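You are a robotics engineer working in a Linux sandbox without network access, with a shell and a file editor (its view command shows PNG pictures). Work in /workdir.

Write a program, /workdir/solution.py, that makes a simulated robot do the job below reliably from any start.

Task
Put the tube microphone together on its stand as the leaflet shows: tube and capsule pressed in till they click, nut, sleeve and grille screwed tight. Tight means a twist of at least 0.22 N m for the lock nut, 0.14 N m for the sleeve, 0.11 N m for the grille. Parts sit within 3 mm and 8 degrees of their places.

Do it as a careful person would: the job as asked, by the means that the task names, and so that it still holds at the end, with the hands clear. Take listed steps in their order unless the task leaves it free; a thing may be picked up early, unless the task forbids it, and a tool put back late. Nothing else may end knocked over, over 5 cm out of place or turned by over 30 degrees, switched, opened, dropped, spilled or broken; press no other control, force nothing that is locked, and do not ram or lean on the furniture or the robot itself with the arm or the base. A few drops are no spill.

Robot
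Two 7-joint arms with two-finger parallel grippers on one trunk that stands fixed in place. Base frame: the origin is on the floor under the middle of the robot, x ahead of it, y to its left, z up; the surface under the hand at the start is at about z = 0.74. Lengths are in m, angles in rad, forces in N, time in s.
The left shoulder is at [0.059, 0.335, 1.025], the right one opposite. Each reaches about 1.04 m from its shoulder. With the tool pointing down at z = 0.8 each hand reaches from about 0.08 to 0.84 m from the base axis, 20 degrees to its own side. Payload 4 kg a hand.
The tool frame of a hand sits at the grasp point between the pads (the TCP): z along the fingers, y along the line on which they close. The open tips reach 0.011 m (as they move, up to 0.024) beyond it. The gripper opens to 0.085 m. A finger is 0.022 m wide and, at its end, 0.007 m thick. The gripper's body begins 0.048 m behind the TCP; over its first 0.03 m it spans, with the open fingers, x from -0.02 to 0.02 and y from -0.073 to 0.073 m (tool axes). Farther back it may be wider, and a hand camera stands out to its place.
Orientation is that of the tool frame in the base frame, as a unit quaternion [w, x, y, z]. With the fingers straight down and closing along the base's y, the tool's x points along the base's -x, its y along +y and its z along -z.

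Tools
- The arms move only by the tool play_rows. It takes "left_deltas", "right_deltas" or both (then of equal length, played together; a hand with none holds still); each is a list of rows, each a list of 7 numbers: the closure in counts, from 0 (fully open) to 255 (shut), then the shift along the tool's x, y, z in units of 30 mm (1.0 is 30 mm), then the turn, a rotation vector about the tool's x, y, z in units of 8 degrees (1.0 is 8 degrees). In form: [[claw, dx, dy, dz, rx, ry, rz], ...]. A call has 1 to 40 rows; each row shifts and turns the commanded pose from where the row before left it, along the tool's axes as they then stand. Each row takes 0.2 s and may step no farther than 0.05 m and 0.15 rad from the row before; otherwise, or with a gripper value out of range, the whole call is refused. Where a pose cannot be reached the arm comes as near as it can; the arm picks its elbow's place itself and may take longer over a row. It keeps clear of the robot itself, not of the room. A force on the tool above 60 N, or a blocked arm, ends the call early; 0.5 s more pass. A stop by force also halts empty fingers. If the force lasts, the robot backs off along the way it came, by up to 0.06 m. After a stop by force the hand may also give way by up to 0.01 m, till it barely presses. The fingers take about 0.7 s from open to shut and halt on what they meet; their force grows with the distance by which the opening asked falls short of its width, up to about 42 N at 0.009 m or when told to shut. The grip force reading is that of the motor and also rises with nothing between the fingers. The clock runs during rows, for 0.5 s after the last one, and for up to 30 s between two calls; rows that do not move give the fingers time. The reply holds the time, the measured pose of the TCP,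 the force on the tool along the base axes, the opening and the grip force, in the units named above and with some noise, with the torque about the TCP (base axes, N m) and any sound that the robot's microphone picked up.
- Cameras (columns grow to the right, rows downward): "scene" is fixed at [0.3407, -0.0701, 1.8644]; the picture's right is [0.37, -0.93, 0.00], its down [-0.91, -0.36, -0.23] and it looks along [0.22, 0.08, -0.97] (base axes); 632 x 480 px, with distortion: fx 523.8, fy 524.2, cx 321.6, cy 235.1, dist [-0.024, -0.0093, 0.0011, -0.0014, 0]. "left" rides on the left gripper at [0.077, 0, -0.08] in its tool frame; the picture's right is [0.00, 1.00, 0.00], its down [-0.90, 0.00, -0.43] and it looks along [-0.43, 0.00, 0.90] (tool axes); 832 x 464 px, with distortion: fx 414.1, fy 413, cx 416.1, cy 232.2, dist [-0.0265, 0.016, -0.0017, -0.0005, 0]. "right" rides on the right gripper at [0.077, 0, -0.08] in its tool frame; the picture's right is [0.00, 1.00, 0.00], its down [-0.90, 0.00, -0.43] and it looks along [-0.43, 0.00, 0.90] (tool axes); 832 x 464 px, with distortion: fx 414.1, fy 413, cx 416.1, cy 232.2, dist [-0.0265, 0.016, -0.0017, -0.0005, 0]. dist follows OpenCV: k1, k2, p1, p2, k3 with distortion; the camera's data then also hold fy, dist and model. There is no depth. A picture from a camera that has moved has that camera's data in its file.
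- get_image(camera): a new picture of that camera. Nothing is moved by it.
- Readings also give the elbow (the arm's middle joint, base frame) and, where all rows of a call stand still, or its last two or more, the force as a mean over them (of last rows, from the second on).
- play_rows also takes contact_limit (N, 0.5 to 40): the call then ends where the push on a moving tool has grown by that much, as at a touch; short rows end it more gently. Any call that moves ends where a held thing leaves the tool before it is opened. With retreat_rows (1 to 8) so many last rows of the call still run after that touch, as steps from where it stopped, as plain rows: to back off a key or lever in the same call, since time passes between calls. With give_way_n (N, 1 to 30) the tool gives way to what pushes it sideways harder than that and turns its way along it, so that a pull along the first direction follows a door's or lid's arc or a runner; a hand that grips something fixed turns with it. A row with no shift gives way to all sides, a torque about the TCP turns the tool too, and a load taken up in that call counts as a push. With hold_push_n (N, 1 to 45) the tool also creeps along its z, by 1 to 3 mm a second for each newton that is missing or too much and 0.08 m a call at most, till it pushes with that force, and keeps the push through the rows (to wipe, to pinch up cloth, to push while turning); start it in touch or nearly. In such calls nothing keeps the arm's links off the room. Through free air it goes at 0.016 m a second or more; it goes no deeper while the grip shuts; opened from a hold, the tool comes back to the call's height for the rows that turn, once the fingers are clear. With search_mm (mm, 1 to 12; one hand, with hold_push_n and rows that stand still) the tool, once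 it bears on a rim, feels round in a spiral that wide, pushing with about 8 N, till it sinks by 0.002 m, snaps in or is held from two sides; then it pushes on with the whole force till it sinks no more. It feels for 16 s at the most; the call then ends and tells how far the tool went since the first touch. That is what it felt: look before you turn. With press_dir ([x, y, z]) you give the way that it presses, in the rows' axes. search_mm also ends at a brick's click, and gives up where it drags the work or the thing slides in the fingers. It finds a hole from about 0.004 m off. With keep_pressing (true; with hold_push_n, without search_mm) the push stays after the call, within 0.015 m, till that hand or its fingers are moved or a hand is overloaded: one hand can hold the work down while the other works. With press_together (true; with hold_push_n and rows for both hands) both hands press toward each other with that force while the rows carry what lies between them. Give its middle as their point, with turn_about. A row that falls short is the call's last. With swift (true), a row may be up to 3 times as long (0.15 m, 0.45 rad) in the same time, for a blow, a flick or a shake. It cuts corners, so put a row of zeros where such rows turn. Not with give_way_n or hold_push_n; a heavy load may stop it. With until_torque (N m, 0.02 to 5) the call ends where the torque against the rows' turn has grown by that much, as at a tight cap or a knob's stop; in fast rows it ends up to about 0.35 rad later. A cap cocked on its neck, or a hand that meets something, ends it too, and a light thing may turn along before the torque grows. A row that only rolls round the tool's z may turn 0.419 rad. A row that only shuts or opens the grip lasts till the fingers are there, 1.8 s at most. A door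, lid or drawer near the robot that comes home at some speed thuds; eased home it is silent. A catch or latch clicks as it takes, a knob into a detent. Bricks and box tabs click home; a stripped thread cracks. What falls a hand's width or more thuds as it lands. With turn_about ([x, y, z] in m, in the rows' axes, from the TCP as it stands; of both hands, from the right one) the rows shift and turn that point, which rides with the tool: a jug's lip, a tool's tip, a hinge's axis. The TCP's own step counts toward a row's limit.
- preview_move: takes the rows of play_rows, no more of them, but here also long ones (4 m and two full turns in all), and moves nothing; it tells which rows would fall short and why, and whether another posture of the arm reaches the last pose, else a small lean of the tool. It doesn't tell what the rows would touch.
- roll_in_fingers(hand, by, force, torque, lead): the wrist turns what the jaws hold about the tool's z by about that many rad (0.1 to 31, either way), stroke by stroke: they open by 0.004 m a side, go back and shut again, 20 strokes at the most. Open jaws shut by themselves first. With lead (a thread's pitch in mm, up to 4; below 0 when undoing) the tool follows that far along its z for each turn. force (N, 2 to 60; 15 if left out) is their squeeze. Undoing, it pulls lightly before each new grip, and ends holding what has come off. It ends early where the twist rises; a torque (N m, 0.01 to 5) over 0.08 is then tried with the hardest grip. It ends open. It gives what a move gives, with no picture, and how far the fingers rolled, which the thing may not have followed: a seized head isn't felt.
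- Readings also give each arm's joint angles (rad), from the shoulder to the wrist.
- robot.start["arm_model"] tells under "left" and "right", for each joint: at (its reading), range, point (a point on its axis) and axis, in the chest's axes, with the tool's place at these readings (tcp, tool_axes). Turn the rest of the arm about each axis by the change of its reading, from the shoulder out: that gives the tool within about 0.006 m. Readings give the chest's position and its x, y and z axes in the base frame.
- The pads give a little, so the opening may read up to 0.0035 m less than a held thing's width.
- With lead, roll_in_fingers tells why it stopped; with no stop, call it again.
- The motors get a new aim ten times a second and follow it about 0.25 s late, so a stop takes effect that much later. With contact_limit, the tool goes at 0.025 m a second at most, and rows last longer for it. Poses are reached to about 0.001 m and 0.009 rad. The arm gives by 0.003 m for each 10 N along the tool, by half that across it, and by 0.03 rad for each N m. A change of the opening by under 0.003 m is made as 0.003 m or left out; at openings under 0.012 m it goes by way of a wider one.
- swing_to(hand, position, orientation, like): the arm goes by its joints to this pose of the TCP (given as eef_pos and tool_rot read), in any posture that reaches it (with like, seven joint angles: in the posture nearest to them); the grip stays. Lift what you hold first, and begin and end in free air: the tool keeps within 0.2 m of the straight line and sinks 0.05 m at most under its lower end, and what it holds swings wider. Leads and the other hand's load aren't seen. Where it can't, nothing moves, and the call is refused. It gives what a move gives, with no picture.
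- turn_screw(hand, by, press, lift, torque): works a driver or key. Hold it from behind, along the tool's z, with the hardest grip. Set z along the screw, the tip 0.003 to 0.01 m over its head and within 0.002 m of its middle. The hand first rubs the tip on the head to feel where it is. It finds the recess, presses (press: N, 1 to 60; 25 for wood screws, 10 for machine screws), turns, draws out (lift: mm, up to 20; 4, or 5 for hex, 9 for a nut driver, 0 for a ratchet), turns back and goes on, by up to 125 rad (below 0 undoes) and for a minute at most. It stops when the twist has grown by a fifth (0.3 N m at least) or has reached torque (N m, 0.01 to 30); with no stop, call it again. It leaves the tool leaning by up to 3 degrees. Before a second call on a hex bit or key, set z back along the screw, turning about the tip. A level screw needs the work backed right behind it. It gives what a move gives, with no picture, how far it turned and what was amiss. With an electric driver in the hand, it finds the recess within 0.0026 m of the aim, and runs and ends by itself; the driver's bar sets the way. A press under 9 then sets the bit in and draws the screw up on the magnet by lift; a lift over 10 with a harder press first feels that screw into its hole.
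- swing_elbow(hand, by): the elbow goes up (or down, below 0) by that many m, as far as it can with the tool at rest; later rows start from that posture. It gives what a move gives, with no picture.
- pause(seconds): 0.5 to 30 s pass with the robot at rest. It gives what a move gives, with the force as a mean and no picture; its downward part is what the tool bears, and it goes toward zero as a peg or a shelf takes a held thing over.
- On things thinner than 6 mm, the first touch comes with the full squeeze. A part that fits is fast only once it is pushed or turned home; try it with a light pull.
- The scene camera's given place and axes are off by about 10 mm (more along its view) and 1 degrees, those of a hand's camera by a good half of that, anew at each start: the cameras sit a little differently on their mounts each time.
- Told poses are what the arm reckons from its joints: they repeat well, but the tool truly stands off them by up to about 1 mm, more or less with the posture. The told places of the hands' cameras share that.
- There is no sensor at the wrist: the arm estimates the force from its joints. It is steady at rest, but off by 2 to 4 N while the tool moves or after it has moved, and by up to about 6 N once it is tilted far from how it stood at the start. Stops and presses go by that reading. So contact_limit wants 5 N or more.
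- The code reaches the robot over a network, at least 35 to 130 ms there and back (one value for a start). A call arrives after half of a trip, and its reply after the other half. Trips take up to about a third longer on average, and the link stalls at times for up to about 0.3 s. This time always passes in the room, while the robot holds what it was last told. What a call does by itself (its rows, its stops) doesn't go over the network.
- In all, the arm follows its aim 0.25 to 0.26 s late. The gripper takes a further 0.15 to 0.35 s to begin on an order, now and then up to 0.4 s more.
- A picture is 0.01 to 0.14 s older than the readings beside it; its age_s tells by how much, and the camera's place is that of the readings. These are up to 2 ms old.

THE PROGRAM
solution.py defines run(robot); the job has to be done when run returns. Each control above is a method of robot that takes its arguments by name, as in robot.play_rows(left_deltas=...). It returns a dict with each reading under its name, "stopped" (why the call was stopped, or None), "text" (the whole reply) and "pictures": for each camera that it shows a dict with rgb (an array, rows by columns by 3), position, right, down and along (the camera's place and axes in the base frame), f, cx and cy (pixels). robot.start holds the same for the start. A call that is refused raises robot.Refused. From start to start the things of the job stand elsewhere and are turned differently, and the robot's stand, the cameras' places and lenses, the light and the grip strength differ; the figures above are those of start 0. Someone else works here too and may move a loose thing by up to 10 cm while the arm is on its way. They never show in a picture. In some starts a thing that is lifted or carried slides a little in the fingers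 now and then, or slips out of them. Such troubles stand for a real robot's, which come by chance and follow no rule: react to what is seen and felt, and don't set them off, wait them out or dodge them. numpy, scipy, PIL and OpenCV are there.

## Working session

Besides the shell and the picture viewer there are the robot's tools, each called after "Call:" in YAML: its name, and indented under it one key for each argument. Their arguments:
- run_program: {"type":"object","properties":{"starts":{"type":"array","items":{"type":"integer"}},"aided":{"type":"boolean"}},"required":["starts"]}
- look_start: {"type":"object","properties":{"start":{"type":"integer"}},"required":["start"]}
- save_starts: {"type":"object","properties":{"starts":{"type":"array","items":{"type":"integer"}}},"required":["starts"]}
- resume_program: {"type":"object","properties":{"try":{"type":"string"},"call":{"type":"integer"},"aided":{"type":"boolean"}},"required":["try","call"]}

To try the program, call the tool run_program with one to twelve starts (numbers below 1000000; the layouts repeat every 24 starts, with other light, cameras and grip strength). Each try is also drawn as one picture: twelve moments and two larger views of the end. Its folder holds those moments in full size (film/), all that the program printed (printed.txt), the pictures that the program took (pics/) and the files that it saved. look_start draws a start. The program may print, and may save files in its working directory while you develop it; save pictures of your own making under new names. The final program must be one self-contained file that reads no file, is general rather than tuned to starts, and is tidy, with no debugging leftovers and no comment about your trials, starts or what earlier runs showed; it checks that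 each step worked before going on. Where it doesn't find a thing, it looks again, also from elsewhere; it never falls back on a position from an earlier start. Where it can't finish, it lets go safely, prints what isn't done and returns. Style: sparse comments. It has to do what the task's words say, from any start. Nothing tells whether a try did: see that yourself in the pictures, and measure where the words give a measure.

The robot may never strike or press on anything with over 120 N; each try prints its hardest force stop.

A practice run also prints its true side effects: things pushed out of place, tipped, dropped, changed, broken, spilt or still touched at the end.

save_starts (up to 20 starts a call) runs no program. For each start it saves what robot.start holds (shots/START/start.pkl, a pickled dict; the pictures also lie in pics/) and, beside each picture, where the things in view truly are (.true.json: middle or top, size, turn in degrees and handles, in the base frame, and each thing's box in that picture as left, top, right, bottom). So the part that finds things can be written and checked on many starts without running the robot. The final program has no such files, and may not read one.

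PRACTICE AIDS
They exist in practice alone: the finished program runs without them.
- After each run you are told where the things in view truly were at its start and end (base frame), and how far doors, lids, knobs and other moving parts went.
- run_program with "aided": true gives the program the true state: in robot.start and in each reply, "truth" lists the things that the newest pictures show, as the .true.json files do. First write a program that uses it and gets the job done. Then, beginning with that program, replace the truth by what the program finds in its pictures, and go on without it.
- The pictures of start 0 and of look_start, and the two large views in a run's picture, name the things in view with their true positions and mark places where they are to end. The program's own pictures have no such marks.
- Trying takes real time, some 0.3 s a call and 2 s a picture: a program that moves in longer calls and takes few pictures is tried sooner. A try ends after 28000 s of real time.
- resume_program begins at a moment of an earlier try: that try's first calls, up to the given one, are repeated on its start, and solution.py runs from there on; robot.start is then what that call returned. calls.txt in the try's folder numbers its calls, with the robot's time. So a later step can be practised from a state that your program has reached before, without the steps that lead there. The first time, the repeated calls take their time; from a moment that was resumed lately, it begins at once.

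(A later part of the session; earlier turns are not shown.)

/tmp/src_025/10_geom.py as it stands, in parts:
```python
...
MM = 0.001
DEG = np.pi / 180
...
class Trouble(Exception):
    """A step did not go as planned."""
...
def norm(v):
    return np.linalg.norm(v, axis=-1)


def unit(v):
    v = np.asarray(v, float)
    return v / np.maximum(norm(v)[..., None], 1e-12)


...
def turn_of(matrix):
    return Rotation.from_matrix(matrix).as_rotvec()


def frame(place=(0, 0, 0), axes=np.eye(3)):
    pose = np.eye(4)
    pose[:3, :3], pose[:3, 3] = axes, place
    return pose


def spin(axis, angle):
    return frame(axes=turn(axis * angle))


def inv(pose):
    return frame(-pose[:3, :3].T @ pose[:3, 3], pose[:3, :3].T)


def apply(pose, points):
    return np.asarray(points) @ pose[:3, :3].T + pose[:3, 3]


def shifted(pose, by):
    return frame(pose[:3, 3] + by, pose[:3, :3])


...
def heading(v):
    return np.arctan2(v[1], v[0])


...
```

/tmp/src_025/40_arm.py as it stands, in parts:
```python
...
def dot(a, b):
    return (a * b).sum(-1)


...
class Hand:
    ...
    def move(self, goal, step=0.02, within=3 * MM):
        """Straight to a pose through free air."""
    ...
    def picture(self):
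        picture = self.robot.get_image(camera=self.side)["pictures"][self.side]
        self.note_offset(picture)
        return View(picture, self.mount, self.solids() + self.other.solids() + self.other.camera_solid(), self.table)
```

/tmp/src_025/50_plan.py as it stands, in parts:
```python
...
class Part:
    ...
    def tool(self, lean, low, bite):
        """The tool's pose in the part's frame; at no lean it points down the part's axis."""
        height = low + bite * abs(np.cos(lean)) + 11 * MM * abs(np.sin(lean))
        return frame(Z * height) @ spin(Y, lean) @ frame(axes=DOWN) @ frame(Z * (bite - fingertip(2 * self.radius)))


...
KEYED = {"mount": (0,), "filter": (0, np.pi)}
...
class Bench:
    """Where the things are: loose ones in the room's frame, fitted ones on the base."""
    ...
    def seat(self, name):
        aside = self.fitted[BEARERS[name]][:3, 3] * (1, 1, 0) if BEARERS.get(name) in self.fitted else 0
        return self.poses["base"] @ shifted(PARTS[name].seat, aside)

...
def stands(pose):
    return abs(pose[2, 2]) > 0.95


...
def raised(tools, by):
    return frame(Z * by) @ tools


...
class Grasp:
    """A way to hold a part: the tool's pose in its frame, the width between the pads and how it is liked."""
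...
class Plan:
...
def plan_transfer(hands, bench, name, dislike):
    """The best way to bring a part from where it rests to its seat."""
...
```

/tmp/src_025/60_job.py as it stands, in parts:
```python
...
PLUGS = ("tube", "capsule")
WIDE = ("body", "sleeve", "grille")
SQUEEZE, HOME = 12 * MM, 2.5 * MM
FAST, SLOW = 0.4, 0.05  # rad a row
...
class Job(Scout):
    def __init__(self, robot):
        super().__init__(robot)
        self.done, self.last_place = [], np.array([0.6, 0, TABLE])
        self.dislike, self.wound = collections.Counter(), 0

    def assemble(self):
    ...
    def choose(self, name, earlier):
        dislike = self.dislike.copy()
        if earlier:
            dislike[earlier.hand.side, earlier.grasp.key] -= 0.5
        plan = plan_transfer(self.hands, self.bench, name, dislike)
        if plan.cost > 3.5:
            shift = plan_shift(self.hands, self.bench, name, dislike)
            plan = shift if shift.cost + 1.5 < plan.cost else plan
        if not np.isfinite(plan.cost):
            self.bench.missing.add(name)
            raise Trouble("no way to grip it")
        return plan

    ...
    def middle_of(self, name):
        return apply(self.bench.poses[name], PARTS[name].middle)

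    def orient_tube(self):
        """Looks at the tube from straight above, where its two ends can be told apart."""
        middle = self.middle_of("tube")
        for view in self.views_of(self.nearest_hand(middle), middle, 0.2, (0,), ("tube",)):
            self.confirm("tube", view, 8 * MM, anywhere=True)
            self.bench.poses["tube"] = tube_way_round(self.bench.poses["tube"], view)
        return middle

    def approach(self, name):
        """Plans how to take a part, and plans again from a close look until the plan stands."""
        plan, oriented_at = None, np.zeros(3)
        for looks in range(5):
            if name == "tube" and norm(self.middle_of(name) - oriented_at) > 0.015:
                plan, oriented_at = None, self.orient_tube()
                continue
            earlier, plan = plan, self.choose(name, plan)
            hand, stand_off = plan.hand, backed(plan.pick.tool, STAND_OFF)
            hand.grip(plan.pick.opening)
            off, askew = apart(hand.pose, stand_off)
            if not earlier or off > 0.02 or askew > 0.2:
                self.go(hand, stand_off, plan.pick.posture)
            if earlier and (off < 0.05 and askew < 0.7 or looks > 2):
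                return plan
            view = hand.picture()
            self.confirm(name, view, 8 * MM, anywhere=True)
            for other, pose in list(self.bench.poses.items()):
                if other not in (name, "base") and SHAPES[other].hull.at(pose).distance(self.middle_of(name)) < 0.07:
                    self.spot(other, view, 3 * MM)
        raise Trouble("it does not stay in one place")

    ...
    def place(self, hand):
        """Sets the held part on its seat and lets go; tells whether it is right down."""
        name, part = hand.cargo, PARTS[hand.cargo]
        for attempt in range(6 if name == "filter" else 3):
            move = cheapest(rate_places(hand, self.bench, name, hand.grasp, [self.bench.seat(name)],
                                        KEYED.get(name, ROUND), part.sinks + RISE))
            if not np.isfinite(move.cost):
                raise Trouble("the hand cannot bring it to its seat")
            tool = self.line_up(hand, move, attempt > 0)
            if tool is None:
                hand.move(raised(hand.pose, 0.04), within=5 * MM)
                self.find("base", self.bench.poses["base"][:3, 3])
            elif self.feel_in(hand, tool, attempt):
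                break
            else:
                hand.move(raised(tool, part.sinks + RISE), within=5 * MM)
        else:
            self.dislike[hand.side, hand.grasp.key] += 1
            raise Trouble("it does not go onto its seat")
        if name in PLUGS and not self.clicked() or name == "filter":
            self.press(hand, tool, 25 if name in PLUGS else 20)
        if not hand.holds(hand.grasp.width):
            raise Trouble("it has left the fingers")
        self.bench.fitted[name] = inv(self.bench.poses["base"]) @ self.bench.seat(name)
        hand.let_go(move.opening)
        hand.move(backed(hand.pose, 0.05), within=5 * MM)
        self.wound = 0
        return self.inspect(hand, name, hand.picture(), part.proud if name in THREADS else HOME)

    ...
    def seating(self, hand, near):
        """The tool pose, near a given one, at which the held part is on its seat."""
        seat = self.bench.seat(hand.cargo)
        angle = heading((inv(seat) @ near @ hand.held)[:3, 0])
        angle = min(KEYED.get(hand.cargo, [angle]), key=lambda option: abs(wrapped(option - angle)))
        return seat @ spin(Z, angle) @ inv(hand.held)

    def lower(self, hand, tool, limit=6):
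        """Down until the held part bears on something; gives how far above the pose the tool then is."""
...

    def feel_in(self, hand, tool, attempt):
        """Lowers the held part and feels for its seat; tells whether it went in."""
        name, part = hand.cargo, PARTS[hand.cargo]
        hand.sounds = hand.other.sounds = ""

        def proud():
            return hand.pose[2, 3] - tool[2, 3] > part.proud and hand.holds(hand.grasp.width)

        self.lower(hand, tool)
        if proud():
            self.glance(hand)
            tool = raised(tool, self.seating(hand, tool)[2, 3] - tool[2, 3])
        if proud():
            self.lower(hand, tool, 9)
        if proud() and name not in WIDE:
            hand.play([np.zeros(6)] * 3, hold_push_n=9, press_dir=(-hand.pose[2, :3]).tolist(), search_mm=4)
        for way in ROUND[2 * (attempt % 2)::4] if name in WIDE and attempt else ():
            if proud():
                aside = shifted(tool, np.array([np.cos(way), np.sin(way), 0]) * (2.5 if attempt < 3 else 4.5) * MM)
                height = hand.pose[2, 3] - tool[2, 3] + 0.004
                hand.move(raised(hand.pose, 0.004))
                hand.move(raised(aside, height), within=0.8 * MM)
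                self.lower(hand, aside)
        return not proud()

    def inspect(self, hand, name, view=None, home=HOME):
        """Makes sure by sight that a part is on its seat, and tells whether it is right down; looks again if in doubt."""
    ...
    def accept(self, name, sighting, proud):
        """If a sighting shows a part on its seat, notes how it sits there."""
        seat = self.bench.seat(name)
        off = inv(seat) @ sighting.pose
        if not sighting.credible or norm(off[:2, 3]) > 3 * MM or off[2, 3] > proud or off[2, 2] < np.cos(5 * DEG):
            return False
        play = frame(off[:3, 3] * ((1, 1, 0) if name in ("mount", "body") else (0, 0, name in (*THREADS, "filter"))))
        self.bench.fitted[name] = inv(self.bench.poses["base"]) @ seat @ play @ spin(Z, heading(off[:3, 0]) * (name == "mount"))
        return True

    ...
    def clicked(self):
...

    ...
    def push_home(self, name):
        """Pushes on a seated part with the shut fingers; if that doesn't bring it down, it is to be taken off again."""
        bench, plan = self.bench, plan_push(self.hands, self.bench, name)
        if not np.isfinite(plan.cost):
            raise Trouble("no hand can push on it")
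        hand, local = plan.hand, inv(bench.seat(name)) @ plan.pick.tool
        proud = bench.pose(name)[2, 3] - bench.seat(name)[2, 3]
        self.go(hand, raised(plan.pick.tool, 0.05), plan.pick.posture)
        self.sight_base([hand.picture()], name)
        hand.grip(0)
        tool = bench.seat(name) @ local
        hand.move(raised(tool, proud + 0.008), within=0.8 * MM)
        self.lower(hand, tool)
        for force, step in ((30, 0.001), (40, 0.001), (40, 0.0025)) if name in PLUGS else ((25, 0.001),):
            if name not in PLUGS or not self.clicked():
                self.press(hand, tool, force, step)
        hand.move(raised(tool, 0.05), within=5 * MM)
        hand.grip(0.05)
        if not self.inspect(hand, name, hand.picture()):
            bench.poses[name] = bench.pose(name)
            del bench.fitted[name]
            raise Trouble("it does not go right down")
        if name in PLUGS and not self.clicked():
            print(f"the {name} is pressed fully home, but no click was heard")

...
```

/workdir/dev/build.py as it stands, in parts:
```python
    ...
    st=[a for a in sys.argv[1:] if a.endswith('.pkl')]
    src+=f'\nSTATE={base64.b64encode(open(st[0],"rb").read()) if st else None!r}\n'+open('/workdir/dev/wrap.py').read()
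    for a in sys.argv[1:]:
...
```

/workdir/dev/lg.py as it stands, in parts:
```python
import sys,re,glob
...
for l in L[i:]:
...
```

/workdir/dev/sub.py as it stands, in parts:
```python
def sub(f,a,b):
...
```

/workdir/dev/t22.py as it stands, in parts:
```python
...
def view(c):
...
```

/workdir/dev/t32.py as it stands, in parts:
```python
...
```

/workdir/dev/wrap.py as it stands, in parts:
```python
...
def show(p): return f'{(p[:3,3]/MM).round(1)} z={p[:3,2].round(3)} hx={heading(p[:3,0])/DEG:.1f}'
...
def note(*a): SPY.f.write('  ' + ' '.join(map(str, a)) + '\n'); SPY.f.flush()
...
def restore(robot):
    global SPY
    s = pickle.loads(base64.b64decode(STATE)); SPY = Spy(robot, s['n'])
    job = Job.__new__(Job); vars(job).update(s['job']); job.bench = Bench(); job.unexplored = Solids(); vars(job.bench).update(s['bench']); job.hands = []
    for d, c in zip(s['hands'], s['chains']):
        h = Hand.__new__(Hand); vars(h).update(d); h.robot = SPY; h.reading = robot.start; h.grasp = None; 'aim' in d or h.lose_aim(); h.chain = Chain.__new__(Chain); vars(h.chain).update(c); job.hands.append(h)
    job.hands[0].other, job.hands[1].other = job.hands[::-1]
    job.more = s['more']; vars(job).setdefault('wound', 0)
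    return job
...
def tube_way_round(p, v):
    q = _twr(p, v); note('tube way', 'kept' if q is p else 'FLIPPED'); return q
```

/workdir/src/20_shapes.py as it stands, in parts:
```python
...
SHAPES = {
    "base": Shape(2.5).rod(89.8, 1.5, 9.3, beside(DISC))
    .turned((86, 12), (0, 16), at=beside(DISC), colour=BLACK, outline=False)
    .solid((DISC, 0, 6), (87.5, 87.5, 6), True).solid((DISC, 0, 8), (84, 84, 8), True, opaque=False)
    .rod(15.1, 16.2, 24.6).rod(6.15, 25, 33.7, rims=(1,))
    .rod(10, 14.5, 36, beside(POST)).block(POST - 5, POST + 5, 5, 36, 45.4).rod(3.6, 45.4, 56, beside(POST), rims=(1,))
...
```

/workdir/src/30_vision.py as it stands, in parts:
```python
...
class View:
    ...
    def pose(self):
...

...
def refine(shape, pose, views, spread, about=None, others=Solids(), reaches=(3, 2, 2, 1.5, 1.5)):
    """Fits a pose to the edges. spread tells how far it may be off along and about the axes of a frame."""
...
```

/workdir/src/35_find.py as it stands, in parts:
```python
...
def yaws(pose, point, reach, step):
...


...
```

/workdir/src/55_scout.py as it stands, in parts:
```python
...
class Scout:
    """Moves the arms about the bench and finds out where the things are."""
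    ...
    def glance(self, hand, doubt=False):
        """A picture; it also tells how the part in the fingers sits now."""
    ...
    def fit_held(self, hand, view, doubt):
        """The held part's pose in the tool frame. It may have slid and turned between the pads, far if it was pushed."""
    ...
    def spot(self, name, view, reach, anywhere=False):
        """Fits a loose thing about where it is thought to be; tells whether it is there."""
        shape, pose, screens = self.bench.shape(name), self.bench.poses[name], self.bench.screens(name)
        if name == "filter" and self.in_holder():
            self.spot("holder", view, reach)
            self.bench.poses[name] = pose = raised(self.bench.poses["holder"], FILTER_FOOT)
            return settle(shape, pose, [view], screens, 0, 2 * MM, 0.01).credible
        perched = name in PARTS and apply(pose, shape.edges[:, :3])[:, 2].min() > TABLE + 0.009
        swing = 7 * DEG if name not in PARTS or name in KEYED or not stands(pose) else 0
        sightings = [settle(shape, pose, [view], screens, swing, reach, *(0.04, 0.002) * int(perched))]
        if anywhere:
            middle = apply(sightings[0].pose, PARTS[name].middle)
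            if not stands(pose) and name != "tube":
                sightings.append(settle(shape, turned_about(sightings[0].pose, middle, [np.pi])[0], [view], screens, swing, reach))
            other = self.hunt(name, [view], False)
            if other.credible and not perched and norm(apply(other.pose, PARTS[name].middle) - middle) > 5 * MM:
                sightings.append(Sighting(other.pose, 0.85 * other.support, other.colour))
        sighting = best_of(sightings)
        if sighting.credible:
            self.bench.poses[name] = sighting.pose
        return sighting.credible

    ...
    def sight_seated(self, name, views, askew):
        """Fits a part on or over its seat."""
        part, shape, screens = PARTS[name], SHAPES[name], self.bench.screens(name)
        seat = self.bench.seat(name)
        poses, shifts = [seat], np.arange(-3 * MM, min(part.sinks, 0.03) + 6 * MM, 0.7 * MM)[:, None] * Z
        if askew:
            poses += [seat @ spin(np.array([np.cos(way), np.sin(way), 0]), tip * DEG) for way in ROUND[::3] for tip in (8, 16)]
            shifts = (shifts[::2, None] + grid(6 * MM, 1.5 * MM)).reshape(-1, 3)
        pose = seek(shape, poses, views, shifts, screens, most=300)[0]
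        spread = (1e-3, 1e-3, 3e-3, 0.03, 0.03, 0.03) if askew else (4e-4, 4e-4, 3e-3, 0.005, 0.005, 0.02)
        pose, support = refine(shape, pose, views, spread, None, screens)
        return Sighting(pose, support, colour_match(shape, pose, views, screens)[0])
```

```bash
cd /workdir/dev && python3 t33.py mount body tube capsule sleeve grille ring nut 2>&1 | cut -c1-150
```

```text
025_start30 43 (-10, 0) ring  0.1 +0.0 -0.0  |  1.3 -1.1 -1.8  |  1.7 +1.4 +0.6  |  1.1 -0.9 -1.6  0.0s
025_start30 79 (10, 0) mount  0.0 -0.1 -0.0  |  0.1 -0.0 -0.2  |  0.0 -0.1 -0.2  |  0.0 +0.0 -0.2  0.4s
025_start30 84 (10, 0) mount  0.0 -0.1 -0.1  |  0.1 -0.1 -0.4  |  0.1 -0.1 -0.3  |  0.2 -0.3 -0.5  0.4s
025_start30 103 (-20, 0) nut  0.3 +0.3 +0.0  |  1.6 +1.1 +0.2  |  1.0 +0.7 +0.5  |  1.2 +0.7 +0.5  0.0s
025_start30 202 (20, 0) body  3.2 -0.1 -0.3* |  3.4 +0.1 -0.2  |  3.4 +0.1 -0.2  |  3.3 -0.1 -0.3  0.1s
025_start30 209 (20, 0) body  3.4 +0.4 -0.2* |  3.4 +0.1 -0.2  |  3.4 +0.4 -0.2  |  3.4 +0.2 -0.2  0.1s
025_start30 255 (75, 0) tube  0.0 -0.1 +0.0  |  0.1 -0.3 -0.1  |  0.4 +1.2 +0.8  |  0.4 +1.1 +0.8  0.1s
025_start30 258 (75, 0) tube  0.1 -0.1 +0.0  |  0.6 +0.8 +4.4  |  0.7 +1.3 +0.5  |  0.1 -0.0 +0.2  0.1s
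025_start30 280 (75, 0) sleeve  0.5 -0.2 +0.0  |  0.6 -0.2 -0.0  |  0.6 -0.2 -0.0  |  0.3 -0.3 +0.1  0.1s
025_start30 283 (75, 0) sleeve  0.6 -0.3 -0.0  |  0.7 -0.3 -0.1  |  0.6 -0.3 -0.1  |  0.7 -0.3 -0.1  0.1s
025_start30 380 (105, 0) capsule  0.2 -0.5 +0.0  |  1.1 -1.0 -0.2  |  1.1 -1.0 -0.1  |  1.1 -1.0 -0.1  0.1s
025_start30 402 (75, 0) capsule  0.2 -0.3 +0.0  |  0.3 -0.4 +0.2  |  0.6 -0.7 +0.3  |  0.5 -0.7 +0.2  0.1s
025_start30 438 (75, 0) grille  0.4 -0.2 -0.0  |  0.4 +0.7 +1.7  |  0.4 -0.4 -0.2  |  0.3 -0.4 -0.3  0.1s
025_start30 441 (75, 0) grille  0.3 -0.2 +0.0  |  0.3 -0.3 -0.1  |  0.3 -0.1 +0.1  |  0.3 -0.1 +0.2  0.1s
025_start31 71 (10, 0) ring  0.1 -0.0 -0.0  |  0.7 -1.0 -0.5  |  0.6 -0.6 -1.9  |  0.4 +0.8 +3.4  0.0s
025_start31 92 (0, 0) mount  0.1 +0.0 -0.0  |  0.1 -0.0 -0.0  |  0.2 -0.3 -0.2  |  0.2 -0.1 -0.1  0.3s
025_start31 125 (0, 0) nut  1.2 +0.8 +1.5* |  1.1 +0.8 +1.2  |  1.6 +1.3 +1.6  |  1.5 +1.2 +1.5  0.0s
025_start31 182 (10, 0) body  4.9 +0.3 +0.0* |  4.9 +0.3 +0.1  |  4.7 -0.1 -0.0  |  4.9 +0.2 +0.1  0.1s
025_start31 219 ('ends', -1) tube  0.1 +0.0 +0.0  |  2.0 -0.0 -10.0  |  0.5 +0.1 +3.5  |  0.6 +0.1 -3.4  0.1s
025_start31 222 ('ends', -1) tube  0.1 +0.0 -0.0  |  2.7 -0.0 +0.7  |  3.7 +0.2 -5.2  |  1.6 -0.0 -8.5  0.1s
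025_start31 238 (75, 0) tube  1.0 +1.7 +3.0* |  0.3 -1.3 +0.4  |  1.7 +2.5 +2.0  |  0.5 -2.2 -2.3  0.1s
025_start31 241 (75, 0) tube  0.2 +0.1 -0.0  |  1.2 +0.2 -1.4  |  1.0 +1.4 +0.0  |  0.3 -1.4 +2.6  0.1s
025_start31 299 (60, 0) tube  0.1 +0.1 -0.0  |  1.5 -1.6 +6.6  |  1.7 -2.2 +6.5  |  0.9 -5.1 -1.1  0.1s
025_start36 45 (-20, 0) ring  0.5 +0.4 -1.0* |  0.3 -0.1 -1.6  |  0.7 -0.4 -2.7  |  0.4 +0.3 -1.7  0.0s
025_start36 65 (0, 0) mount  0.5 +0.4 -0.0  |  0.3 +0.4 -0.6  |  0.2 -0.3 -0.0  |  0.4 +0.4 -0.5  0.3s
025_start36 109 (0, 0) mount  0.2 +0.2 -0.0  |  0.2 +0.2 -0.6  |  0.2 +0.2 -0.4  |  0.2 +0.2 -0.3  0.3s
025_start36 143 (0, 0) mount  0.3 -0.2 -0.5* |  0.3 -0.2 -0.6  |  0.3 -0.2 -0.5  |  0.3 -0.2 -0.6  0.3s
025_start36 172 (0, 0) mount  0.6 +0.3 -0.9* |  0.2 -2.0 +3.8  |  0.7 +0.2 -1.1  |  0.5 +0.3 -0.9  0.3s
024_start0 251 (75, 0) sleeve  0.6 +0.6 -0.1  |  0.8 +0.6 -0.3  |  0.6 +0.6 -0.2  |  0.9 +0.7 -0.3  0.1s
024_start0 357 (75, 0) capsule  0.3 +0.6 +0.0  |  0.3 +0.6 +0.3  |  0.2 +0.8 +0.3  |  0.3 +0.8 +0.3  0.1s
024_start0 360 (75, 0) capsule  0.3 +0.5 +0.0  |  0.2 +0.7 +0.2  |  0.2 +0.8 +0.2  |  0.4 +0.4 +0.2  0.1s
024_start0 394 (75, 0) grille  0.3 +0.3 -0.0  |  0.3 +0.5 +0.4  |  0.3 +0.4 +0.2  |  0.4 +0.2 -0.2  0.1s
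024_start0 397 (75, 0) grille  0.4 +0.3 -0.0  |  0.5 +0.5 -0.3  |  0.7 +0.9 -0.5  |  0.5 +0.5 -0.1  0.1s
023_start0 54 (10, 0) ring  0.4 +0.0 -0.0  |  0.3 -0.1 -0.8  |  0.3 +0.1 -1.7  |  0.0 -0.6 -1.5  0.0s
023_start0 75 (10, 0) mount  0.7 -0.3 -0.1  |  0.8 -0.1 -0.5  |  0.7 -0.0 -0.6  |  0.7 -0.2 -0.3  0.3s
023_start0 80 (10, 0) mount  0.5 -0.0 -0.1  |  0.6 -0.0 -0.2  |  0.6 +0.0 -0.3  |  0.7 -0.0 -0.4  0.3s
023_start0 97 (10, 0) nut  0.0 +0.7 +0.0  |  0.5 +2.7 -4.5  |  0.7 +1.8 +1.0  |  0.8 +2.0 +0.8  0.0s
023_start0 102 (10, 0) nut  0.2 +0.1 +1.7* |  0.1 -0.1 +1.5  |  0.1 -0.3 +1.4  |  0.1 -0.1 +1.3  0.0s
023_start0 191 (35, 0) body  0.2 +0.7 +0.0  |  0.1 +0.8 +0.4  |  0.3 +0.9 +0.7  |  0.0 +0.7 +0.3  0.1s
023_start0 222 (75, 0) tube  0.1 +0.3 -0.0  |  0.8 +1.6 +0.3  |  0.6 +1.4 +0.4  |  0.1 +0.2 -0.3  0.1s
023_start0 250 (75, 0) sleeve  0.5 +1.0 -0.1  |  0.6 +1.1 -0.2  |  0.8 +1.1 -0.2  |  0.6 +1.0 -0.2  0.1s
023_start0 431 (75, 0) capsule  0.1 +0.4 +0.0  |  0.1 +0.5 +0.1  |  0.1 +0.4 -0.0  |  0.1 +0.5 +0.0  0.1s
023_start0 434 (75, 0) capsule  0.1 +0.3 -0.0  |  0.1 +0.5 +0.1  |  0.1 +0.4 +0.1  |  0.2 +0.7 -0.1  0.1s
023_start0 455 (75, 0) grille  0.1 +0.2 -0.0  |  0.0 +0.6 +0.8  |  0.0 +0.4 +0.5  |  0.5 +2.8 +5.2  0.1s
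023_start0 458 (75, 0) grille  0.1 +0.3 -0.0  |  0.1 +0.6 +0.5  |  0.2 +0.4 +0.1  |  0.3 +0.5 -0.4  0.1s
022_start18 104 (35, 0) ring  0.5 -0.0 +0.0  |  0.8 +1.5 +3.9  |  0.9 +0.0 -5.1  |  0.7 +0.4 +3.1  0.0s
022_start18 129 (0, 0) mount  0.2 +0.6 -0.0  |  0.2 +0.6 -0.2  |  0.1 +0.6 -0.3  |  0.1 +0.5 -0.3  0.3s
022_start18 150 (0, 0) nut  0.1 +0.9 -0.0  |  0.2 +1.2 -0.0  |  0.6 +1.5 +1.0  |  0.1 +1.0 +0.2  0.0s
022_start18 263 (-20, 0) body  0.1 +0.2 -0.0  |  0.2 +0.2 -0.0  |  0.1 +0.2 -0.0  |  0.2 +0.1 -0.0  0.1s
022_start18 351 (-75, 1) tube  0.6 -1.0 +3.4* |  4.1 -2.7 +3.8  |  1.9 -3.3 -1.5  |  2.9 -2.3 +5.2  0.1s
022_start18 414 (75, 0) tube  0.2 -0.1 +0.0  |  0.7 -0.5 +0.3  |  0.9 -0.8 +0.3  |  1.3 -1.6 -0.2  0.1s
022_start18 439 (75, 0) sleeve  0.4 +0.6 -0.0  |  0.4 +0.6 -0.0  |  0.4 +0.6 -0.1  |  0.6 +0.6 -0.1  0.1s
022_start18 516 (-60, 0) capsule  0.2 -0.2 +0.0  |  1.4 +0.2 -2.2  |  1.4 -0.1 -0.7  |  2.9 -1.0 +4.2  0.1s
022_start18 521 (-60, 0) capsule  0.2 -0.3 +0.0  |  1.8 -1.0 +4.8  |  3.9 -0.6 -3.4  |  1.2 -1.0 +5.7  0.1s
022_start18 546 (-60, 0) capsule  0.3 -0.7 +0.0  |  2.0 -1.5 +4.1  |  3.1 -0.2 -1.9  |  2.4 -0.4 -0.9  0.1s
022_start18 571 (-75, 0) grille  0.7 -0.5 +0.0  |  1.2 -0.6 -0.1  |  1.4 -0.6 -0.6  |  1.5 -0.7 -0.3  0.1s
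```

```bash
cd /workdir/dev && cat > t34.py <<'EOF'
from t22 import *
class J:
    bench=Bench()
class H_: pass
rng=np.random.default_rng(1)
for c in C:
    if c['name']=='mount':
        v=view(c); S=SHAPES['mount']
        if 'g' not in c: continue
        g=c['g']; h=H_(); h.cargo='mount'; h.width=c['w']; h.grasp=Grasp(None,0.053,0,0); h.gripped=g@spin(Z,0)
        g=max((refine(S,v.tool@g@spin(Z,a*DEG),[v],(6e-4,3e-4,6e-4,.002,.02,.03),v.tool) for a in range(-8,9,2)),key=lambda r:r[1]); sup=g[1]; g=inv(v.tool)@g[0]
        out=[]
        for k in range(6):
            a=rng.uniform(0,6.3); fake=np.eye(4) if k==0 else frame(np.array([np.cos(a),0,np.sin(a)])*rng.uniform(1,4)*MM)@spin(Y,rng.uniform(-5,5)*DEG)
            h.gripped=fake@g@spin(Z,rng.uniform(-6,6)*DEG*(k>0))
            r=Scout.fit_held(J,h,v,False); out.append(norm((apply(r,X*.065)-apply(g,X*.065))[:2])/MM)
        print(c['run'],c['n'],'eye dir',round(heading(g[:3,0])/DEG),round(sup,2),np.round(out,1))
EOF
python3 t34.py
```

```text
025_start30 79 eye dir 120 0.36 [0.  0.1 0.1 0.1 0.  0.1]
025_start30 81 eye dir 120 0.36 [0.  0.2 0.2 0.2 0.2 0.2]
025_start30 84 eye dir 120 0.35 [0.  0.3 0.1 0.1 0.2 0.2]
025_start31 92 eye dir 165 0.33 [0.  0.  0.1 0.  0.  0.1]
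025_start31 94 eye dir 165 0.24 [0.  0.1 0.1 0.1 0.2 0.1]
025_start31 96 eye dir 165 0.25 [0.  0.  0.  0.2 0.1 0.9]
025_start36 65 eye dir -120 0.34 [0.1 0.2 0.3 0.2 0.2 0.1]
025_start36 67 eye dir -115 0.18 [0.2 0.3 0.2 0.2 0.3 0.2]
025_start36 69 eye dir -115 0.23 [0.  0.1 0.1 0.  0.1 0.1]
025_start36 109 eye dir 121 0.32 [0.  0.3 0.1 0.4 0.1 0.1]
025_start36 111 eye dir 121 0.27 [0.  0.3 0.4 0.2 0.2 0.2]
025_start36 113 eye dir 121 0.26 [0.  0.3 0.4 0.4 0.6 0.1]
025_start36 143 eye dir 136 0.34 [0.  0.1 0.2 0.3 0.2 0.2]
025_start36 145 eye dir 136 0.23 [0.  0.2 0.  0.3 0.1 0.2]
025_start36 147 eye dir 136 0.23 [0.  0.6 0.6 0.4 0.5 0.4]
025_start36 172 eye dir -130 0.33 [0.  0.  0.1 0.  0.1 0.1]
025_start36 174 eye dir -130 0.26 [0.  0.6 0.1 0.7 0.1 0.1]
025_start36 176 eye dir -130 0.25 [0.  0.7 0.3 0.7 0.8 0.3]
023_start0 75 eye dir 45 0.39 [0.  0.2 0.2 0.2 0.1 0. ]
023_start0 77 eye dir 45 0.35 [0.  0.1 0.1 0.1 0.1 0.1]
023_start0 80 eye dir 45 0.33 [0.1 0.3 0.4 0.2 0.2 0.2]
022_start18 129 eye dir -120 0.34 [0.  0.2 0.2 0.2 0.4 0.3]
022_start18 131 eye dir -119 0.25 [0.  0.1 0.2 0.2 0.1 0.1]
022_start18 133 eye dir -120 0.23 [0.1 0.1 0.1 0.2 0.5 0.5]
```

```bash
cd /workdir && python3 dev/lg.py 025_start36 "== mount" 110 all | cut -c1-160 | grep -v swing_to
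```

```text
 == mount real 152s
 plan mount 0.4 left (0, 0) direct open 77 0s
#56 1 rows claw 24 [0 0 0 0 0 0.] pos=[0.664,0.0981,0.8409] F=[0.4,0.8,-1.2] w=0.0777 g=0.0 
 hunt mount [711.2 294.3 740.1] z=[0 0 1.] hx=10.2 sup 0.39 col 0.95
 spot mount [711.3 294.4 740 ] z=[0 0 1.] hx=10.2 moved [0.9 0.8 0.3] 0.5 sup 0.39 col 0.95 [0.39]
 plan mount -0.3 left (0, 0) direct open 77 0s
#59 2 rows claw 24 [-0.03 -0.02 1.33 0 0 -0.06] limit=10 pos=[0.7113,0.2934,0.8133] F=[0.4,-1.6,1.7] w=0.0777 g=0.0 
 spot mount [711.7 293.9 740.5] z=[0 0 1.] hx=10.2 moved [0.4 -0.5 0.5] 0.0 sup 0.31 col 0.94 [0.31]
#61 4 rows claw 24 [ 0.01 -0.02 1.32 0 0 0 ] limit=8 pos=[0.7115,0.2933,0.7738] F=[-1.1,0.7,1.5] w=0.0777 g=0.0 
#62 1 rows claw 132 [0 0 0 0 0 0.] pos=[0.7115,0.2933,0.7739] F=[-0.5,0.5,2.6] w=0.054 g=40.5 
#63 7 rows claw 132 [ 0 0.02 -1.67 0.02 0 -0.01] limit=30 pos=[0.7115,0.2937,0.8246] F=[0.4,-0.5,0.0] w=0.054 g=40.8 
 held mount slid [0.5 -0.1 -0.5] turned [0 -0.1 0.1] sup [0.31 0.29]
 base moved [0.2 0.6 -0.5] 0.04 sup [0.46 0.51] 
 held mount slid [-1. 0.1 0.5] turned [0 0.1 -0.2] sup [0.18 0.1 ]
 base moved [-0.5 -0.2 0.4] 0.11 sup [0.28 0.22] 
#68 3 rows claw 132 [ 0.05 0.01 0.9 0 -0.01 0.01] limit=10 pos=[0.6809,0.1128,0.8415] F=[-0.9,1.2,0.5] w=0.0536 g=40.9 
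 held mount slid [0 -0.1 0 ] turned [0 0 -0.1] sup [0.16 0.09]
 base moved [0 -0.3 0.1] -0.13 sup [0.32 0.5 ] 
#70 1 rows claw 132 [ 0.01 0 0.3 0 0 0.04] limit=10 pos=[0.681,0.1134,0.8325] F=[0.1,0.4,-1.1] w=0.0536 g=41.0 
#71 20 rows claw 132 [0 0 0.97 0 0 0 ] limit=6 pos=[0.6815,0.1123,0.8249] F=[-0.2,0.7,1.2] w=0.0536 g=40.6 STOP9 force on the tool changed  stopped in row 9 (le
 lowered mount 15.1
 held mount slid [1. 0.1 0 ] turned [0 0 1.1] sup [0.09 0.09]
#73 15 rows claw 132 [0 0.02 0.7 -0.01 0.01 -0.01] limit=9 pos=[0.6801,0.1123,0.8159] F=[-1.7,0.8,0.9] w=0.0536 g=41.3 STOP11 force on the tool changed stopped 
 lowered mount 6.0
#74 3 rows claw 132 [0 0 0 0 0 0.] hold_push=9 search_mm=4 pos=[0.6718,0.1133,0.8142] F=[-3.8,-6.5,8.6] w=0.0536 g=41.1 
#75 3 rows claw 132 [-0.15 -0.29 -1.85 -0.13 -0.06 0.1 ] limit=10 pos=[0.6816,0.1206,0.8632] F=[-1.3,0.6,-1.5] w=0.0536 g=41.1 
#76 1 rows claw 132 [ 0.25 -0.14 -0.25 0.11 0.07 0.09] limit=10 pos=[0.6815,0.1118,0.8704] F=[-0.5,-0.1,-0.1] w=0.0536 g=41.0 
 held mount slid [-0.8 -0.1 5.2] turned [0 0 -1.6] sup [0.07 0.09]
 base moved [0.4 0.6 -0.5] -0.12 sup [0.48 0.53] 
 held mount slid [-4.7 0.3 -5.9] turned [0 0 1.] sup [0.07 0.11]
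 base moved [-0.1 -0.5 0.2] 0.04 sup [0.33 0.34] 
#81 3 rows claw 132 [ 0.17 -0.01 1.12 0 0 -0.13] limit=10 pos=[0.6782,0.1096,0.8402] F=[-0.3,0.6,0.3] w=0.0536 g=40.9 
#82 1 rows claw 132 [ 0 -0.01 -0.01 0 0 0 ] limit=10 pos=[0.6793,0.1086,0.841] F=[-0.4,0.0,-0.7] w=0.0536 g=40.5 
 held mount slid [0.1 -0.1 -0.1] turned [0 0 -0.] sup [0.1 0.11]
 base moved [0 -0.1 0 ] -0.05 sup [0.37 0.52] 
#84 1 rows claw 132 [ 0 0.01 0.31 0 0 0.01] limit=10 pos=[0.6787,0.1091,0.8319] F=[0.3,-0.5,0.9] w=0.0536 g=41.2 
#85 20 rows claw 132 [0 0 0.97 0 0 0 ] limit=6 pos=[0.6791,0.1085,0.8147] F=[-1.6,-0.3,2.4] w=0.0536 g=40.8 STOP17 force on the tool changed stopped in row 17 (
 lowered mount 5.9
 held mount slid [0 -0.1 0.1] turned [0 0 0.1] sup [0.08 0.07]
#87 8 rows claw 132 [-0.01 0.02 0.39 -0.03 0 -0.01] limit=9 pos=[0.679,0.1089,0.8147] F=[-0.4,-0.6,2.1] w=0.0536 g=40.5 STOP6 force on the tool changed  stopped
 lowered mount 5.8
#88 3 rows claw 132 [0 0 0 0 0 0.] hold_push=9 search_mm=4 pos=[0.675,0.1081,0.8101] F=[2.1,-1.1,5.7] w=0.0529 g=40.2 
#89 1 rows claw 54 [0 0 0 0 0 0.] pos=[0.6749,0.1082,0.8101] F=[0.3,0.9,-0.1] w=0.0677 g=0.0 
#90 3 rows claw 54 [0 0.01 -1.67 0.01 0.02 0 ] limit=10 pos=[0.6725,0.1105,0.8547] F=[-1.6,0.4,-1.0] w=0.0677 g=0.1 
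#91 1 rows claw 54 [ 0.01 -0.12 -0.21 0.09 0.01 0 ] limit=10 pos=[0.6745,0.1078,0.8602] F=[-1.2,0.0,-1.0] w=0.0677 g=0.0 
 seated mount [-0.4 -0.2 -2.6] z=[0.001 -0.002 1. ] hx=0.3 sup 0.07 col 0.89 NO 1 False
 base moved [-0.3 0.1 -0.3] 0.01 sup [0.22 0.25] 
 seated mount [-0.2 0 2.3] z=[-0.001 0.004 1. ] hx=0.8 sup 0.07 col 0.86 NO 2 False
 seated mount [-2.5 -3.2 0.2] z=[0.004 0.008 1. ] hx=-0.5 sup 0.14 col 0.90 2 True
#96 RECOVER it is not on its seat
#97 1 rows claw 52 [0 0 0 0 0 0.] pos=[0.6639,0.1585,0.8771] F=[-0.1,0.4,0.2] w=0.0677 g=0.1 
#98 3 rows claw 52 [0 -0.01 -1.67 -0.02 -0.01 -0.01] limit=15 pos=[0.6529,0.1781,0.9226] F=[0.2,-1.1,-0.9] w=0.0677 g=0.0 
#99 pause seconds=0.5 
#99 == mount real 241s
 plan mount 0.5 left (0, 0) direct open 77 0s
#100 1 rows claw 24 [0 0 0 0 0 0.] pos=[0.653,0.1779,0.9222] F=[0.1,-1.3,-1.1] w=0.0777 g=0.0 
 hunt mount False sup 0.00 col 0.00 NO
 spot mount [678.3 111.8 776.6] z=[0 0.002 1. ] hx=-4.0 moved [0.1 0.8 0.6] 1.7 sup 0.25 col 0.93 [0.25]
 plan mount -0.2 left (0, 0) direct open 77 0s
#103 2 rows claw 24 [0 -0.01 1.31 0.01 0.05 -0.21] limit=10 pos=[0.6789,0.111,0.85] F=[-1.0,0.2,1.1] w=0.0777 g=0.1 
 spot mount [678.7 111.8 776.6] z=[-0.003 -0.001 1. ] hx=-7.6 moved [0.4 0 0 ] 3.5 sup 0.16 col 0.90 [0.16]
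#105 4 rows claw 24 [0 0.01 1.33 0 0.03 0.44] limit=8 pos=[0.6789,0.111,0.8099] F=[-0.2,0.1,1.8] w=0.0777 g=0.1 
#106 1 rows claw 132 [0 0 0 0 0 0.] pos=[0.6788,0.1109,0.81] F=[-0.1,0.6,0.9] w=0.054 g=40.6 
#107 7 rows claw 132 [0 0 -1.66 -0.03 0 -0.02] limit=30 pos=[0.6789,0.1113,0.8605] F=[-0.1,0.0,-1.2] w=0.054 g=40.2 
 held mount slid [-0.1 -0.1 -0.2] turned [0 0 0.] sup [0.22 0.2 ]
 base moved [0.5 0.6 0.5] 0.17 sup [0.45 0.49] 
 held mount slid [-0.1 0 0.1] turned [0 0 -0.1] sup [0.17 0.15]
 base moved [0.2 -0.3 -0.5] 0.05 sup [0.29 0.2 ] 
#112 3 rows claw 132 [ 0 0.01 0.95 0 0 0.01] limit=10 pos=[0.6822,0.1137,0.841] F=[0.9,0.4,-0.4] w=0.054 g=41.1 
 held mount slid [-0.1 0.1 0.1] turned [0 0 -0.] sup [0.15 0.12]
 base moved [0 -0.3 -0.2] 0.02 sup [0.27 0.28] 
#114 1 rows claw 132 [0 0 0.3 0 0 0 ] limit=10 pos=[0.6824,0.1124,0.8319] F=[-1.2,0.2,-0.2] w=0.054 g=40.4 
#115 1 rows claw 132 [ 0 -0.01 0 0 0 0 ] limit=10 pos=[0.6827,0.1139,0.8317] F=[-1.0,-0.1,-0.3] w=0.054 g=41.3 
#116 1 rows claw 132 [-0.01 0 0 0 0 0 ] limit=10 pos=[0.6816,0.1125,0.8315] F=[-1.9,-0.7,-0.7] w=0.054 g=40.3 
#117 1 rows claw 132 [ 0.01 0 -0.01 0 0 0 ] limit=10 pos=[0.6822,0.1141,0.8318] F=[-0.4,-0.5,-1.6] w=0.054 g=40.4 
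#118 1 rows claw 132 [-0.01 0.01 0 0 0 0 ] limit=10 pos=[0.6821,0.1128,0.8325] F=[-1.0,-0.7,-0.2] w=0.054 g=40.7 
#119 20 rows claw 132 [ 0 0 0.98 0 0 0 ] limit=6 pos=[0.6818,0.112,0.813] F=[0.1,-1.3,1.0] w=0.054 g=40.7 STOP17 force on the tool changed stopped in row 17 (le
 lowered mount 4.0
 held mount slid [0.5 0 0.2] turned [0 0.1 0.5] sup [0.04 0.05]
#121 7 rows claw 132 [ 0.03 -0.02 0.33 0.07 0 0 ] limit=9 pos=[0.6823,0.1122,0.8131] F=[-1.0,-0.2,0.0] w=0.054 g=41.1 STOP6 force on the tool changed  stopped i
 lowered mount 3.9
#122 3 rows claw 132 [0 0 0 0 0 0.] hold_push=9 search_mm=4 pos=[0.689,0.1172,0.8085] F=[-5.9,-0.4,7.5] w=0.0536 g=40.8 
#123 1 rows claw 54 [0 0 0 0 0 0.] pos=[0.689,0.1174,0.8085] F=[-0.7,0.8,0.4] w=0.0677 g=0.1 
#124 3 rows claw 54 [ 0 -0.01 -1.67 0 0 0 ] limit=10 pos=[0.6909,0.1201,0.8544] F=[0.1,0.2,-0.1] w=0.0677 g=0.1 
#125 1 rows claw 54 [-0.12 0.05 -0.16 0 0 0.06] limit=10 pos=[0.6896,0.1163,0.859] F=[-0.6,-0.2,-0.5] w=0.0677 g=0.1 
 seated mount [0.3 0.2 -3. ] z=[0.001 0.001 1. ] hx=-0.7 sup 0.06 col 0.92 NO 1 False
 base moved [-0.6 0.1 0.5] 0.08 sup [0.17 0.2 ] 
 seated mount [0 -0.2 -3.8] z=[-0.004 -0.001 1. ] hx=-0.7 sup 0.06 col 0.87 NO 2 False
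 seated mount [5.9 4.6 0.5] z=[0.001 0.001 1. ] hx=0.1 sup 0.13 col 0.88 2 True
#130 RECOVER it is not on its seat
#131 1 rows claw 52 [0 0 0 0 0 0.] pos=[0.6456,0.0921,0.88] F=[-0.3,0.5,-0.1] w=0.0677 g=0.1 
#132 3 rows claw 52 [ 0 0 -1.67 0.01 0.01 0.01] limit=15 pos=[0.6316,0.0836,0.9277] F=[-1.7,0.3,-0.8] w=0.0677 g=0.1 
#133 pause seconds=0.5 
#133 == mount real 305s
 plan mount 0.6 left (0, 0) direct open 77 0s
#134 1 rows claw 24 [0 0 0 0 0 0.] pos=[0.6315,0.0838,0.9269] F=[-1.7,0.0,-0.7] w=0.0777 g=0.0 
 hunt mount [654.5 339.7 740 ] z=[0 0 1.] hx=-96.3 sup 0.00 col 0.07 NO
```

```bash
cd /workdir/dev && python3 - <<'EOF'
from sub import *
# mount
sub('src/55_scout.py','''        poses, shifts = [seat], np.arange(''','''        poses = yaws(seat, seat[:3, 3], 42 * DEG * (name in KEYED), 3 * DEG)
        shifts = np.arange(''')
sub('src/60_job.py','''        if not sighting.credible or norm(off[:2, 3]) > 3 * MM or off[2, 3] > proud or off[2, 2] < np.cos(5 * DEG):
            return False
''','''        askew = norm(turn_of(off[:3, :3])[:3 if name in KEYED else 2])
        if not sighting.credible or norm(off[:2, 3]) > 3 * MM or off[2, 3] > proud or askew > 5 * DEG:
            return False
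''')
sub('src/60_job.py','''        for attempt in range(6 if name == "filter" else 3):''','''        for attempt in range(len(ASIDES) if name in KEYED else 3):''')
sub('src/60_job.py','''        self.lower(hand, tool)
        if proud():
            self.glance(hand)
            tool = raised(tool, self.seating(hand, tool)[2, 3] - tool[2, 3])
        if proud():
''','''        if name == "filter" and ASIDES[attempt]:  # its foot is hardest to place by sight along the fingers
            tool = shifted(tool, unit(tool[:3, 2] * (1, 1, 0)) * ASIDES[attempt] * MM)
            hand.move(raised(tool, part.sinks + 0.003), within=0.8 * MM)
        self.lower(hand, tool)
        if proud():
            self.glance(hand, name == "mount")
            tool = raised(tool, self.seating(hand, tool)[2, 3] - tool[2, 3])
        if proud() and name == "mount":  # a harder push on its eye would only tip it in the fingers
            return False
        if proud():
''')
sub('src/60_job.py','''SQUEEZE, HOME =''','''ASIDES = (0, 0, 5, -5, 9, -9)
SQUEEZE, HOME =''')
# tube
sub('src/55_scout.py','''PARTS[name].middle) - middle) > 5 * MM:''','''PARTS[name].middle) - middle) > reach + 5 * MM:''')
sub('src/60_job.py','''middle, 0.2, (0,), ("tube",)):''','''middle, 0.17, (0,), ("tube",)):''')
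sub('src/60_job.py','''oriented_at) > 0.015:''','''oriented_at) > 0.011:''')
sub('src/60_job.py','''            self.bench.poses["tube"] = tube_way_round(self.bench.poses["tube"], view)
        return middle
''','''            self.bench.poses["tube"] = tube_way_round(self.bench.poses["tube"], view)
        return middle if norm(self.middle_of("tube") - middle) > 0.025 else self.middle_of("tube")
''')
sub('src/60_job.py','''        plan = plan_transfer(self.hands, self.bench, name, dislike)
''','''        unsure = name in PLUGS and stands(self.bench.poses[name])  # its ends can be told apart only where it lies
        plan = Plan() if unsure else plan_transfer(self.hands, self.bench, name, dislike)
''')
sub('src/60_job.py','''        if not self.inspect(hand, name, hand.picture()):
            bench.poses[name] = bench.pose(name)
            del bench.fitted[name]
            raise Trouble("it does not go right down")
        if name in PLUGS and not self.clicked():
''','''        silent = name in PLUGS and not self.clicked()
        if not self.inspect(hand, name, hand.picture()) or silent and name not in self.reseated:
            self.reseated.add(name)
            bench.poses[name] = bench.pose(name)
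            del bench.fitted[name]
            raise Trouble("it does not go home")
        if silent:
''')
sub('src/60_job.py','''        self.dislike, self.wound = collections.Counter(), 0
''','''        self.dislike, self.wound, self.reseated = collections.Counter(), 0, set()
''')
sub('dev/wrap.py','''vars(job).setdefault('wound', 0)''','''vars(job).setdefault('wound', 0); vars(job).setdefault('reseated', set())''')
sub('dev/wrap.py',"""note('tube way', 'kept' if q is p else 'FLIPPED')""","""note('tube way', 'kept' if dot(q[:3, 2], p[:3, 2]) > 0 else 'FLIPPED', show(q))""")
EOF
sed -n '/def sight_seated/,$p' ../src/55_scout.py; python3 lg.py 025_start36 "== nut" 60 | cut -c1-170; cat t18.py; cat t11.py
```

```text
    def sight_seated(self, name, views, askew):
        """Fits a part on or over its seat."""
        part, shape, screens = PARTS[name], SHAPES[name], self.bench.screens(name)
        seat = self.bench.seat(name)
        poses = yaws(seat, seat[:3, 3], 42 * DEG * (name in KEYED), 3 * DEG)
        shifts = np.arange(-3 * MM, min(part.sinks, 0.03) + 6 * MM, 0.7 * MM)[:, None] * Z
        if askew:
            poses += [seat @ spin(np.array([np.cos(way), np.sin(way), 0]), tip * DEG) for way in ROUND[::3] for tip in (8, 16)]
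            shifts = (shifts[::2, None] + grid(6 * MM, 1.5 * MM)).reshape(-1, 3)
        pose = seek(shape, poses, views, shifts, screens, most=300)[0]
        spread = (1e-3, 1e-3, 3e-3, 0.03, 0.03, 0.03) if askew else (4e-4, 4e-4, 3e-3, 0.005, 0.005, 0.02)
        pose, support = refine(shape, pose, views, spread, None, screens)
        return Sighting(pose, support, colour_match(shape, pose, views, screens)[0])
 == nut real 376s
 plan nut 0.9 left (10, 0) direct open 52 0s
 hunt nut [528.3 259.8 740 ] hx=0.0 sup 0.40 col 0.84
 spot nut [528.3 259.8 739.9] hx=0.0 moved [-1.8 -2.3 0 ] 0.0 sup 0.41 col 0.84 [0.41]
 plan nut 0.4 left (10, 0) direct open 52 0s
 spot nut [531.2 262.2 739.9] z=[0 0 1.] hx=0.0 moved [2.9 2.4 0 ] 0.0 sup 0.27 col 0.41 [0.27]
#191 swing_to left pos=[0.5939,0.2479,0.8423] F=[-0.6,-0.3,0.5] w=0.0159 g=0.0 STOP held thing left the tool stopped (left hand)
#191 RECOVER the left arm was stopped: stopped (left hand): the held thing left the tool; the commanded pose is now the measured one
#194 == nut real 390s
 hunt nut [580.9 312.2 754. ] z=[-0.914 -0.406 0 ] hx=24.3 sup 0.09 col 0.66 NO
 hunt nut [565.5 304.9 740 ] z=[0 0 1.] hx=0.0 sup 0.11 col 0.49 NO
 hunt nut [564.5 305.3 740 ] z=[0 0 1.] hx=0.0 sup 0.10 col 0.43 NO
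 hunt nut [548.1 288.9 754. ] z=[0.687 0.726 0 ] hx=-132.7 sup 0.11 col 0.64 NO
#243 RECOVER the nut was not found
#245 == nut real 481s
 hunt nut [563.3 304.6 740 ] hx=-0.0 sup 0.10 col 0.44 NO
 hunt nut [565.1 304.9 740 ] hx=-0.0 sup 0.11 col 0.51 NO
 hunt nut [563.7 305.6 740 ] hx=-0.0 sup 0.09 col 0.43 NO
 hunt nut [548.3 287.8 754. ] z=[0.659 0.752 0 ] hx=-129.4 sup 0.10 col 0.68 NO
#297 RECOVER the nut was not found
#299 == nut real 569s
 hunt nut [579.8 311.8 754. ] z=[-0.871 -0.492 0 ] hx=29.2 sup 0.13 col 0.73
 plan nut 1.0 right (60, 0) direct open 52 0s
 hunt nut [571.8 304.5 740 ] z=[0 0 1.] hx=0.0 sup 0.17 col 0.66
 spot nut [571.8 304.5 740 ] z=[0 0 1.] hx=0.0 moved [-8.1 -7.3 -14. ] 93.7 sup 0.14 col 0.66 [0.13, 0.08, 0.14]
 plan nut 1.1 left (10, 0) direct open 52 1s
 hunt nut [566.1 302.5 740 ] z=[0 0 1.] hx=0.0 sup 0.08 col 0.37 NO
 spot nut [576.5 311.3 740 ] z=[0 0 1.] hx=0.0 moved [4.7 6.8 0 ] 0.0 sup 0.04 col 0.08 NO [0.04]
#311 RECOVER it is not where it was
 ABORTED

from common import *
def fingers(v,w):
    half,tip=w/2,fingertip(w)
    hand=Solids.one(frame((0,0,-0.063)),(0.02,half/2+0.052,0.015))
    for side in (1,-1):
        hand += Solids.one(frame((0, side * (half + 0.0035), tip - 0.0188)), (0.011, 0.0035, 0.0188))
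        hand += Solids.one(frame((0, side * (half + 0.008), tip - 0.027)), (0.008, 0.007, 0.014))
        hand += Solids.one(frame((0, side * (half + 0.018), tip - 0.052)), (0.016, 0.019, 0.014))
    return hand.at(v.tool)
def load(r,tag):
    s=pickle.load(open(sorted(glob.glob(f'{rundir(r)}/state_*{tag}*.pkl'))[0],'rb')); b=Bench(); vars(b).update(s['bench']); return b,{h['side']:h for h in s['hands']}
def hview(r,n,H,w=None):
    side=[l.split()[2] for l in open(rundir(r)+'/log.txt') if l.startswith(f'#{n} ')][0]
    v=runview(r,n,H[side]['mount']); v.table=H[side]['table']
    if w is not None: v.blockers=fingers(v,w)
    return v
def save(ims,c,name='a'):
    ims=ims+[ims[0]*0]*(-len(ims)%c); cv2.imwrite(f'/workdir/pics/{name}.png',np.vstack([np.hstack(ims[k:k+c]) for k in range(0,len(ims),c)])[...,::-1])
if __name__=='__main__':
    b,H=load('025_start36','mount'); ims=[]
    for n in (65,67,69,72):
        v=hview('025_start36',n,H,0.054)
        im=(255*(np.clip(v.raw,0,255)/255.)**0.5).astype(np.uint8)[130:464,170:620]
        ims.append(cv2.resize(im,None,fx=2,fy=2,interpolation=cv2.INTER_CUBIC))
    save(ims,2)
from t7 import *
R=pickle.load(open('sv_truth.pkl','rb'))
for s in map(int,sys.argv[1:]):
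    V,T=load_survey(s); V=V[:6]; mounts,poses=R[s]; job=Job(mock(s)); B=job.bench; t0=time.time()
    views={h:[v for v in V if v.cam==h.side] for h in job.hands}
    job.first_sight(views); line=f'{s} {time.time()-t0:.0f}s base {apart(B.poses["base"],poses["base"])[0]/MM:.1f} '+' '.join(f'{apart(h.mount,mounts[h.side])[0]/MM:.1f}' for h in job.hands)
    log={}; h0=job.hunt
    job.hunt=lambda n,v,u: log.setdefault(n,h0(n,v,u))
    job.review(V,False)
    for n,g in log.items():
        if g.pose is None: line+=f' | {n} NONE'; continue
        p=g.pose; m=extent(SHAPES[n])[0]
        d=norm(apply(p,m)-apply(poses[n],m))/MM if n in poses else 0; ax=2 if n in('sleeve','grille','capsule','tube','ring','nut','body') else 0; a=np.degrees(np.arccos(np.clip(p[:3,ax]@poses[n][:3,ax],-1,1))) if n in poses else 0
        if d>4 or a>6 or g.support<0.2 or g.colour<0.7: line+=f' | {n[:4]} {g.support:.2f} {g.colour:.2f}'+(f' **{d:.0f}mm {a:.0f}d' if d>4 or a>6 else '')
    print(line,B.missing,f'{time.time()-t0:.0f}s',flush=True)
```

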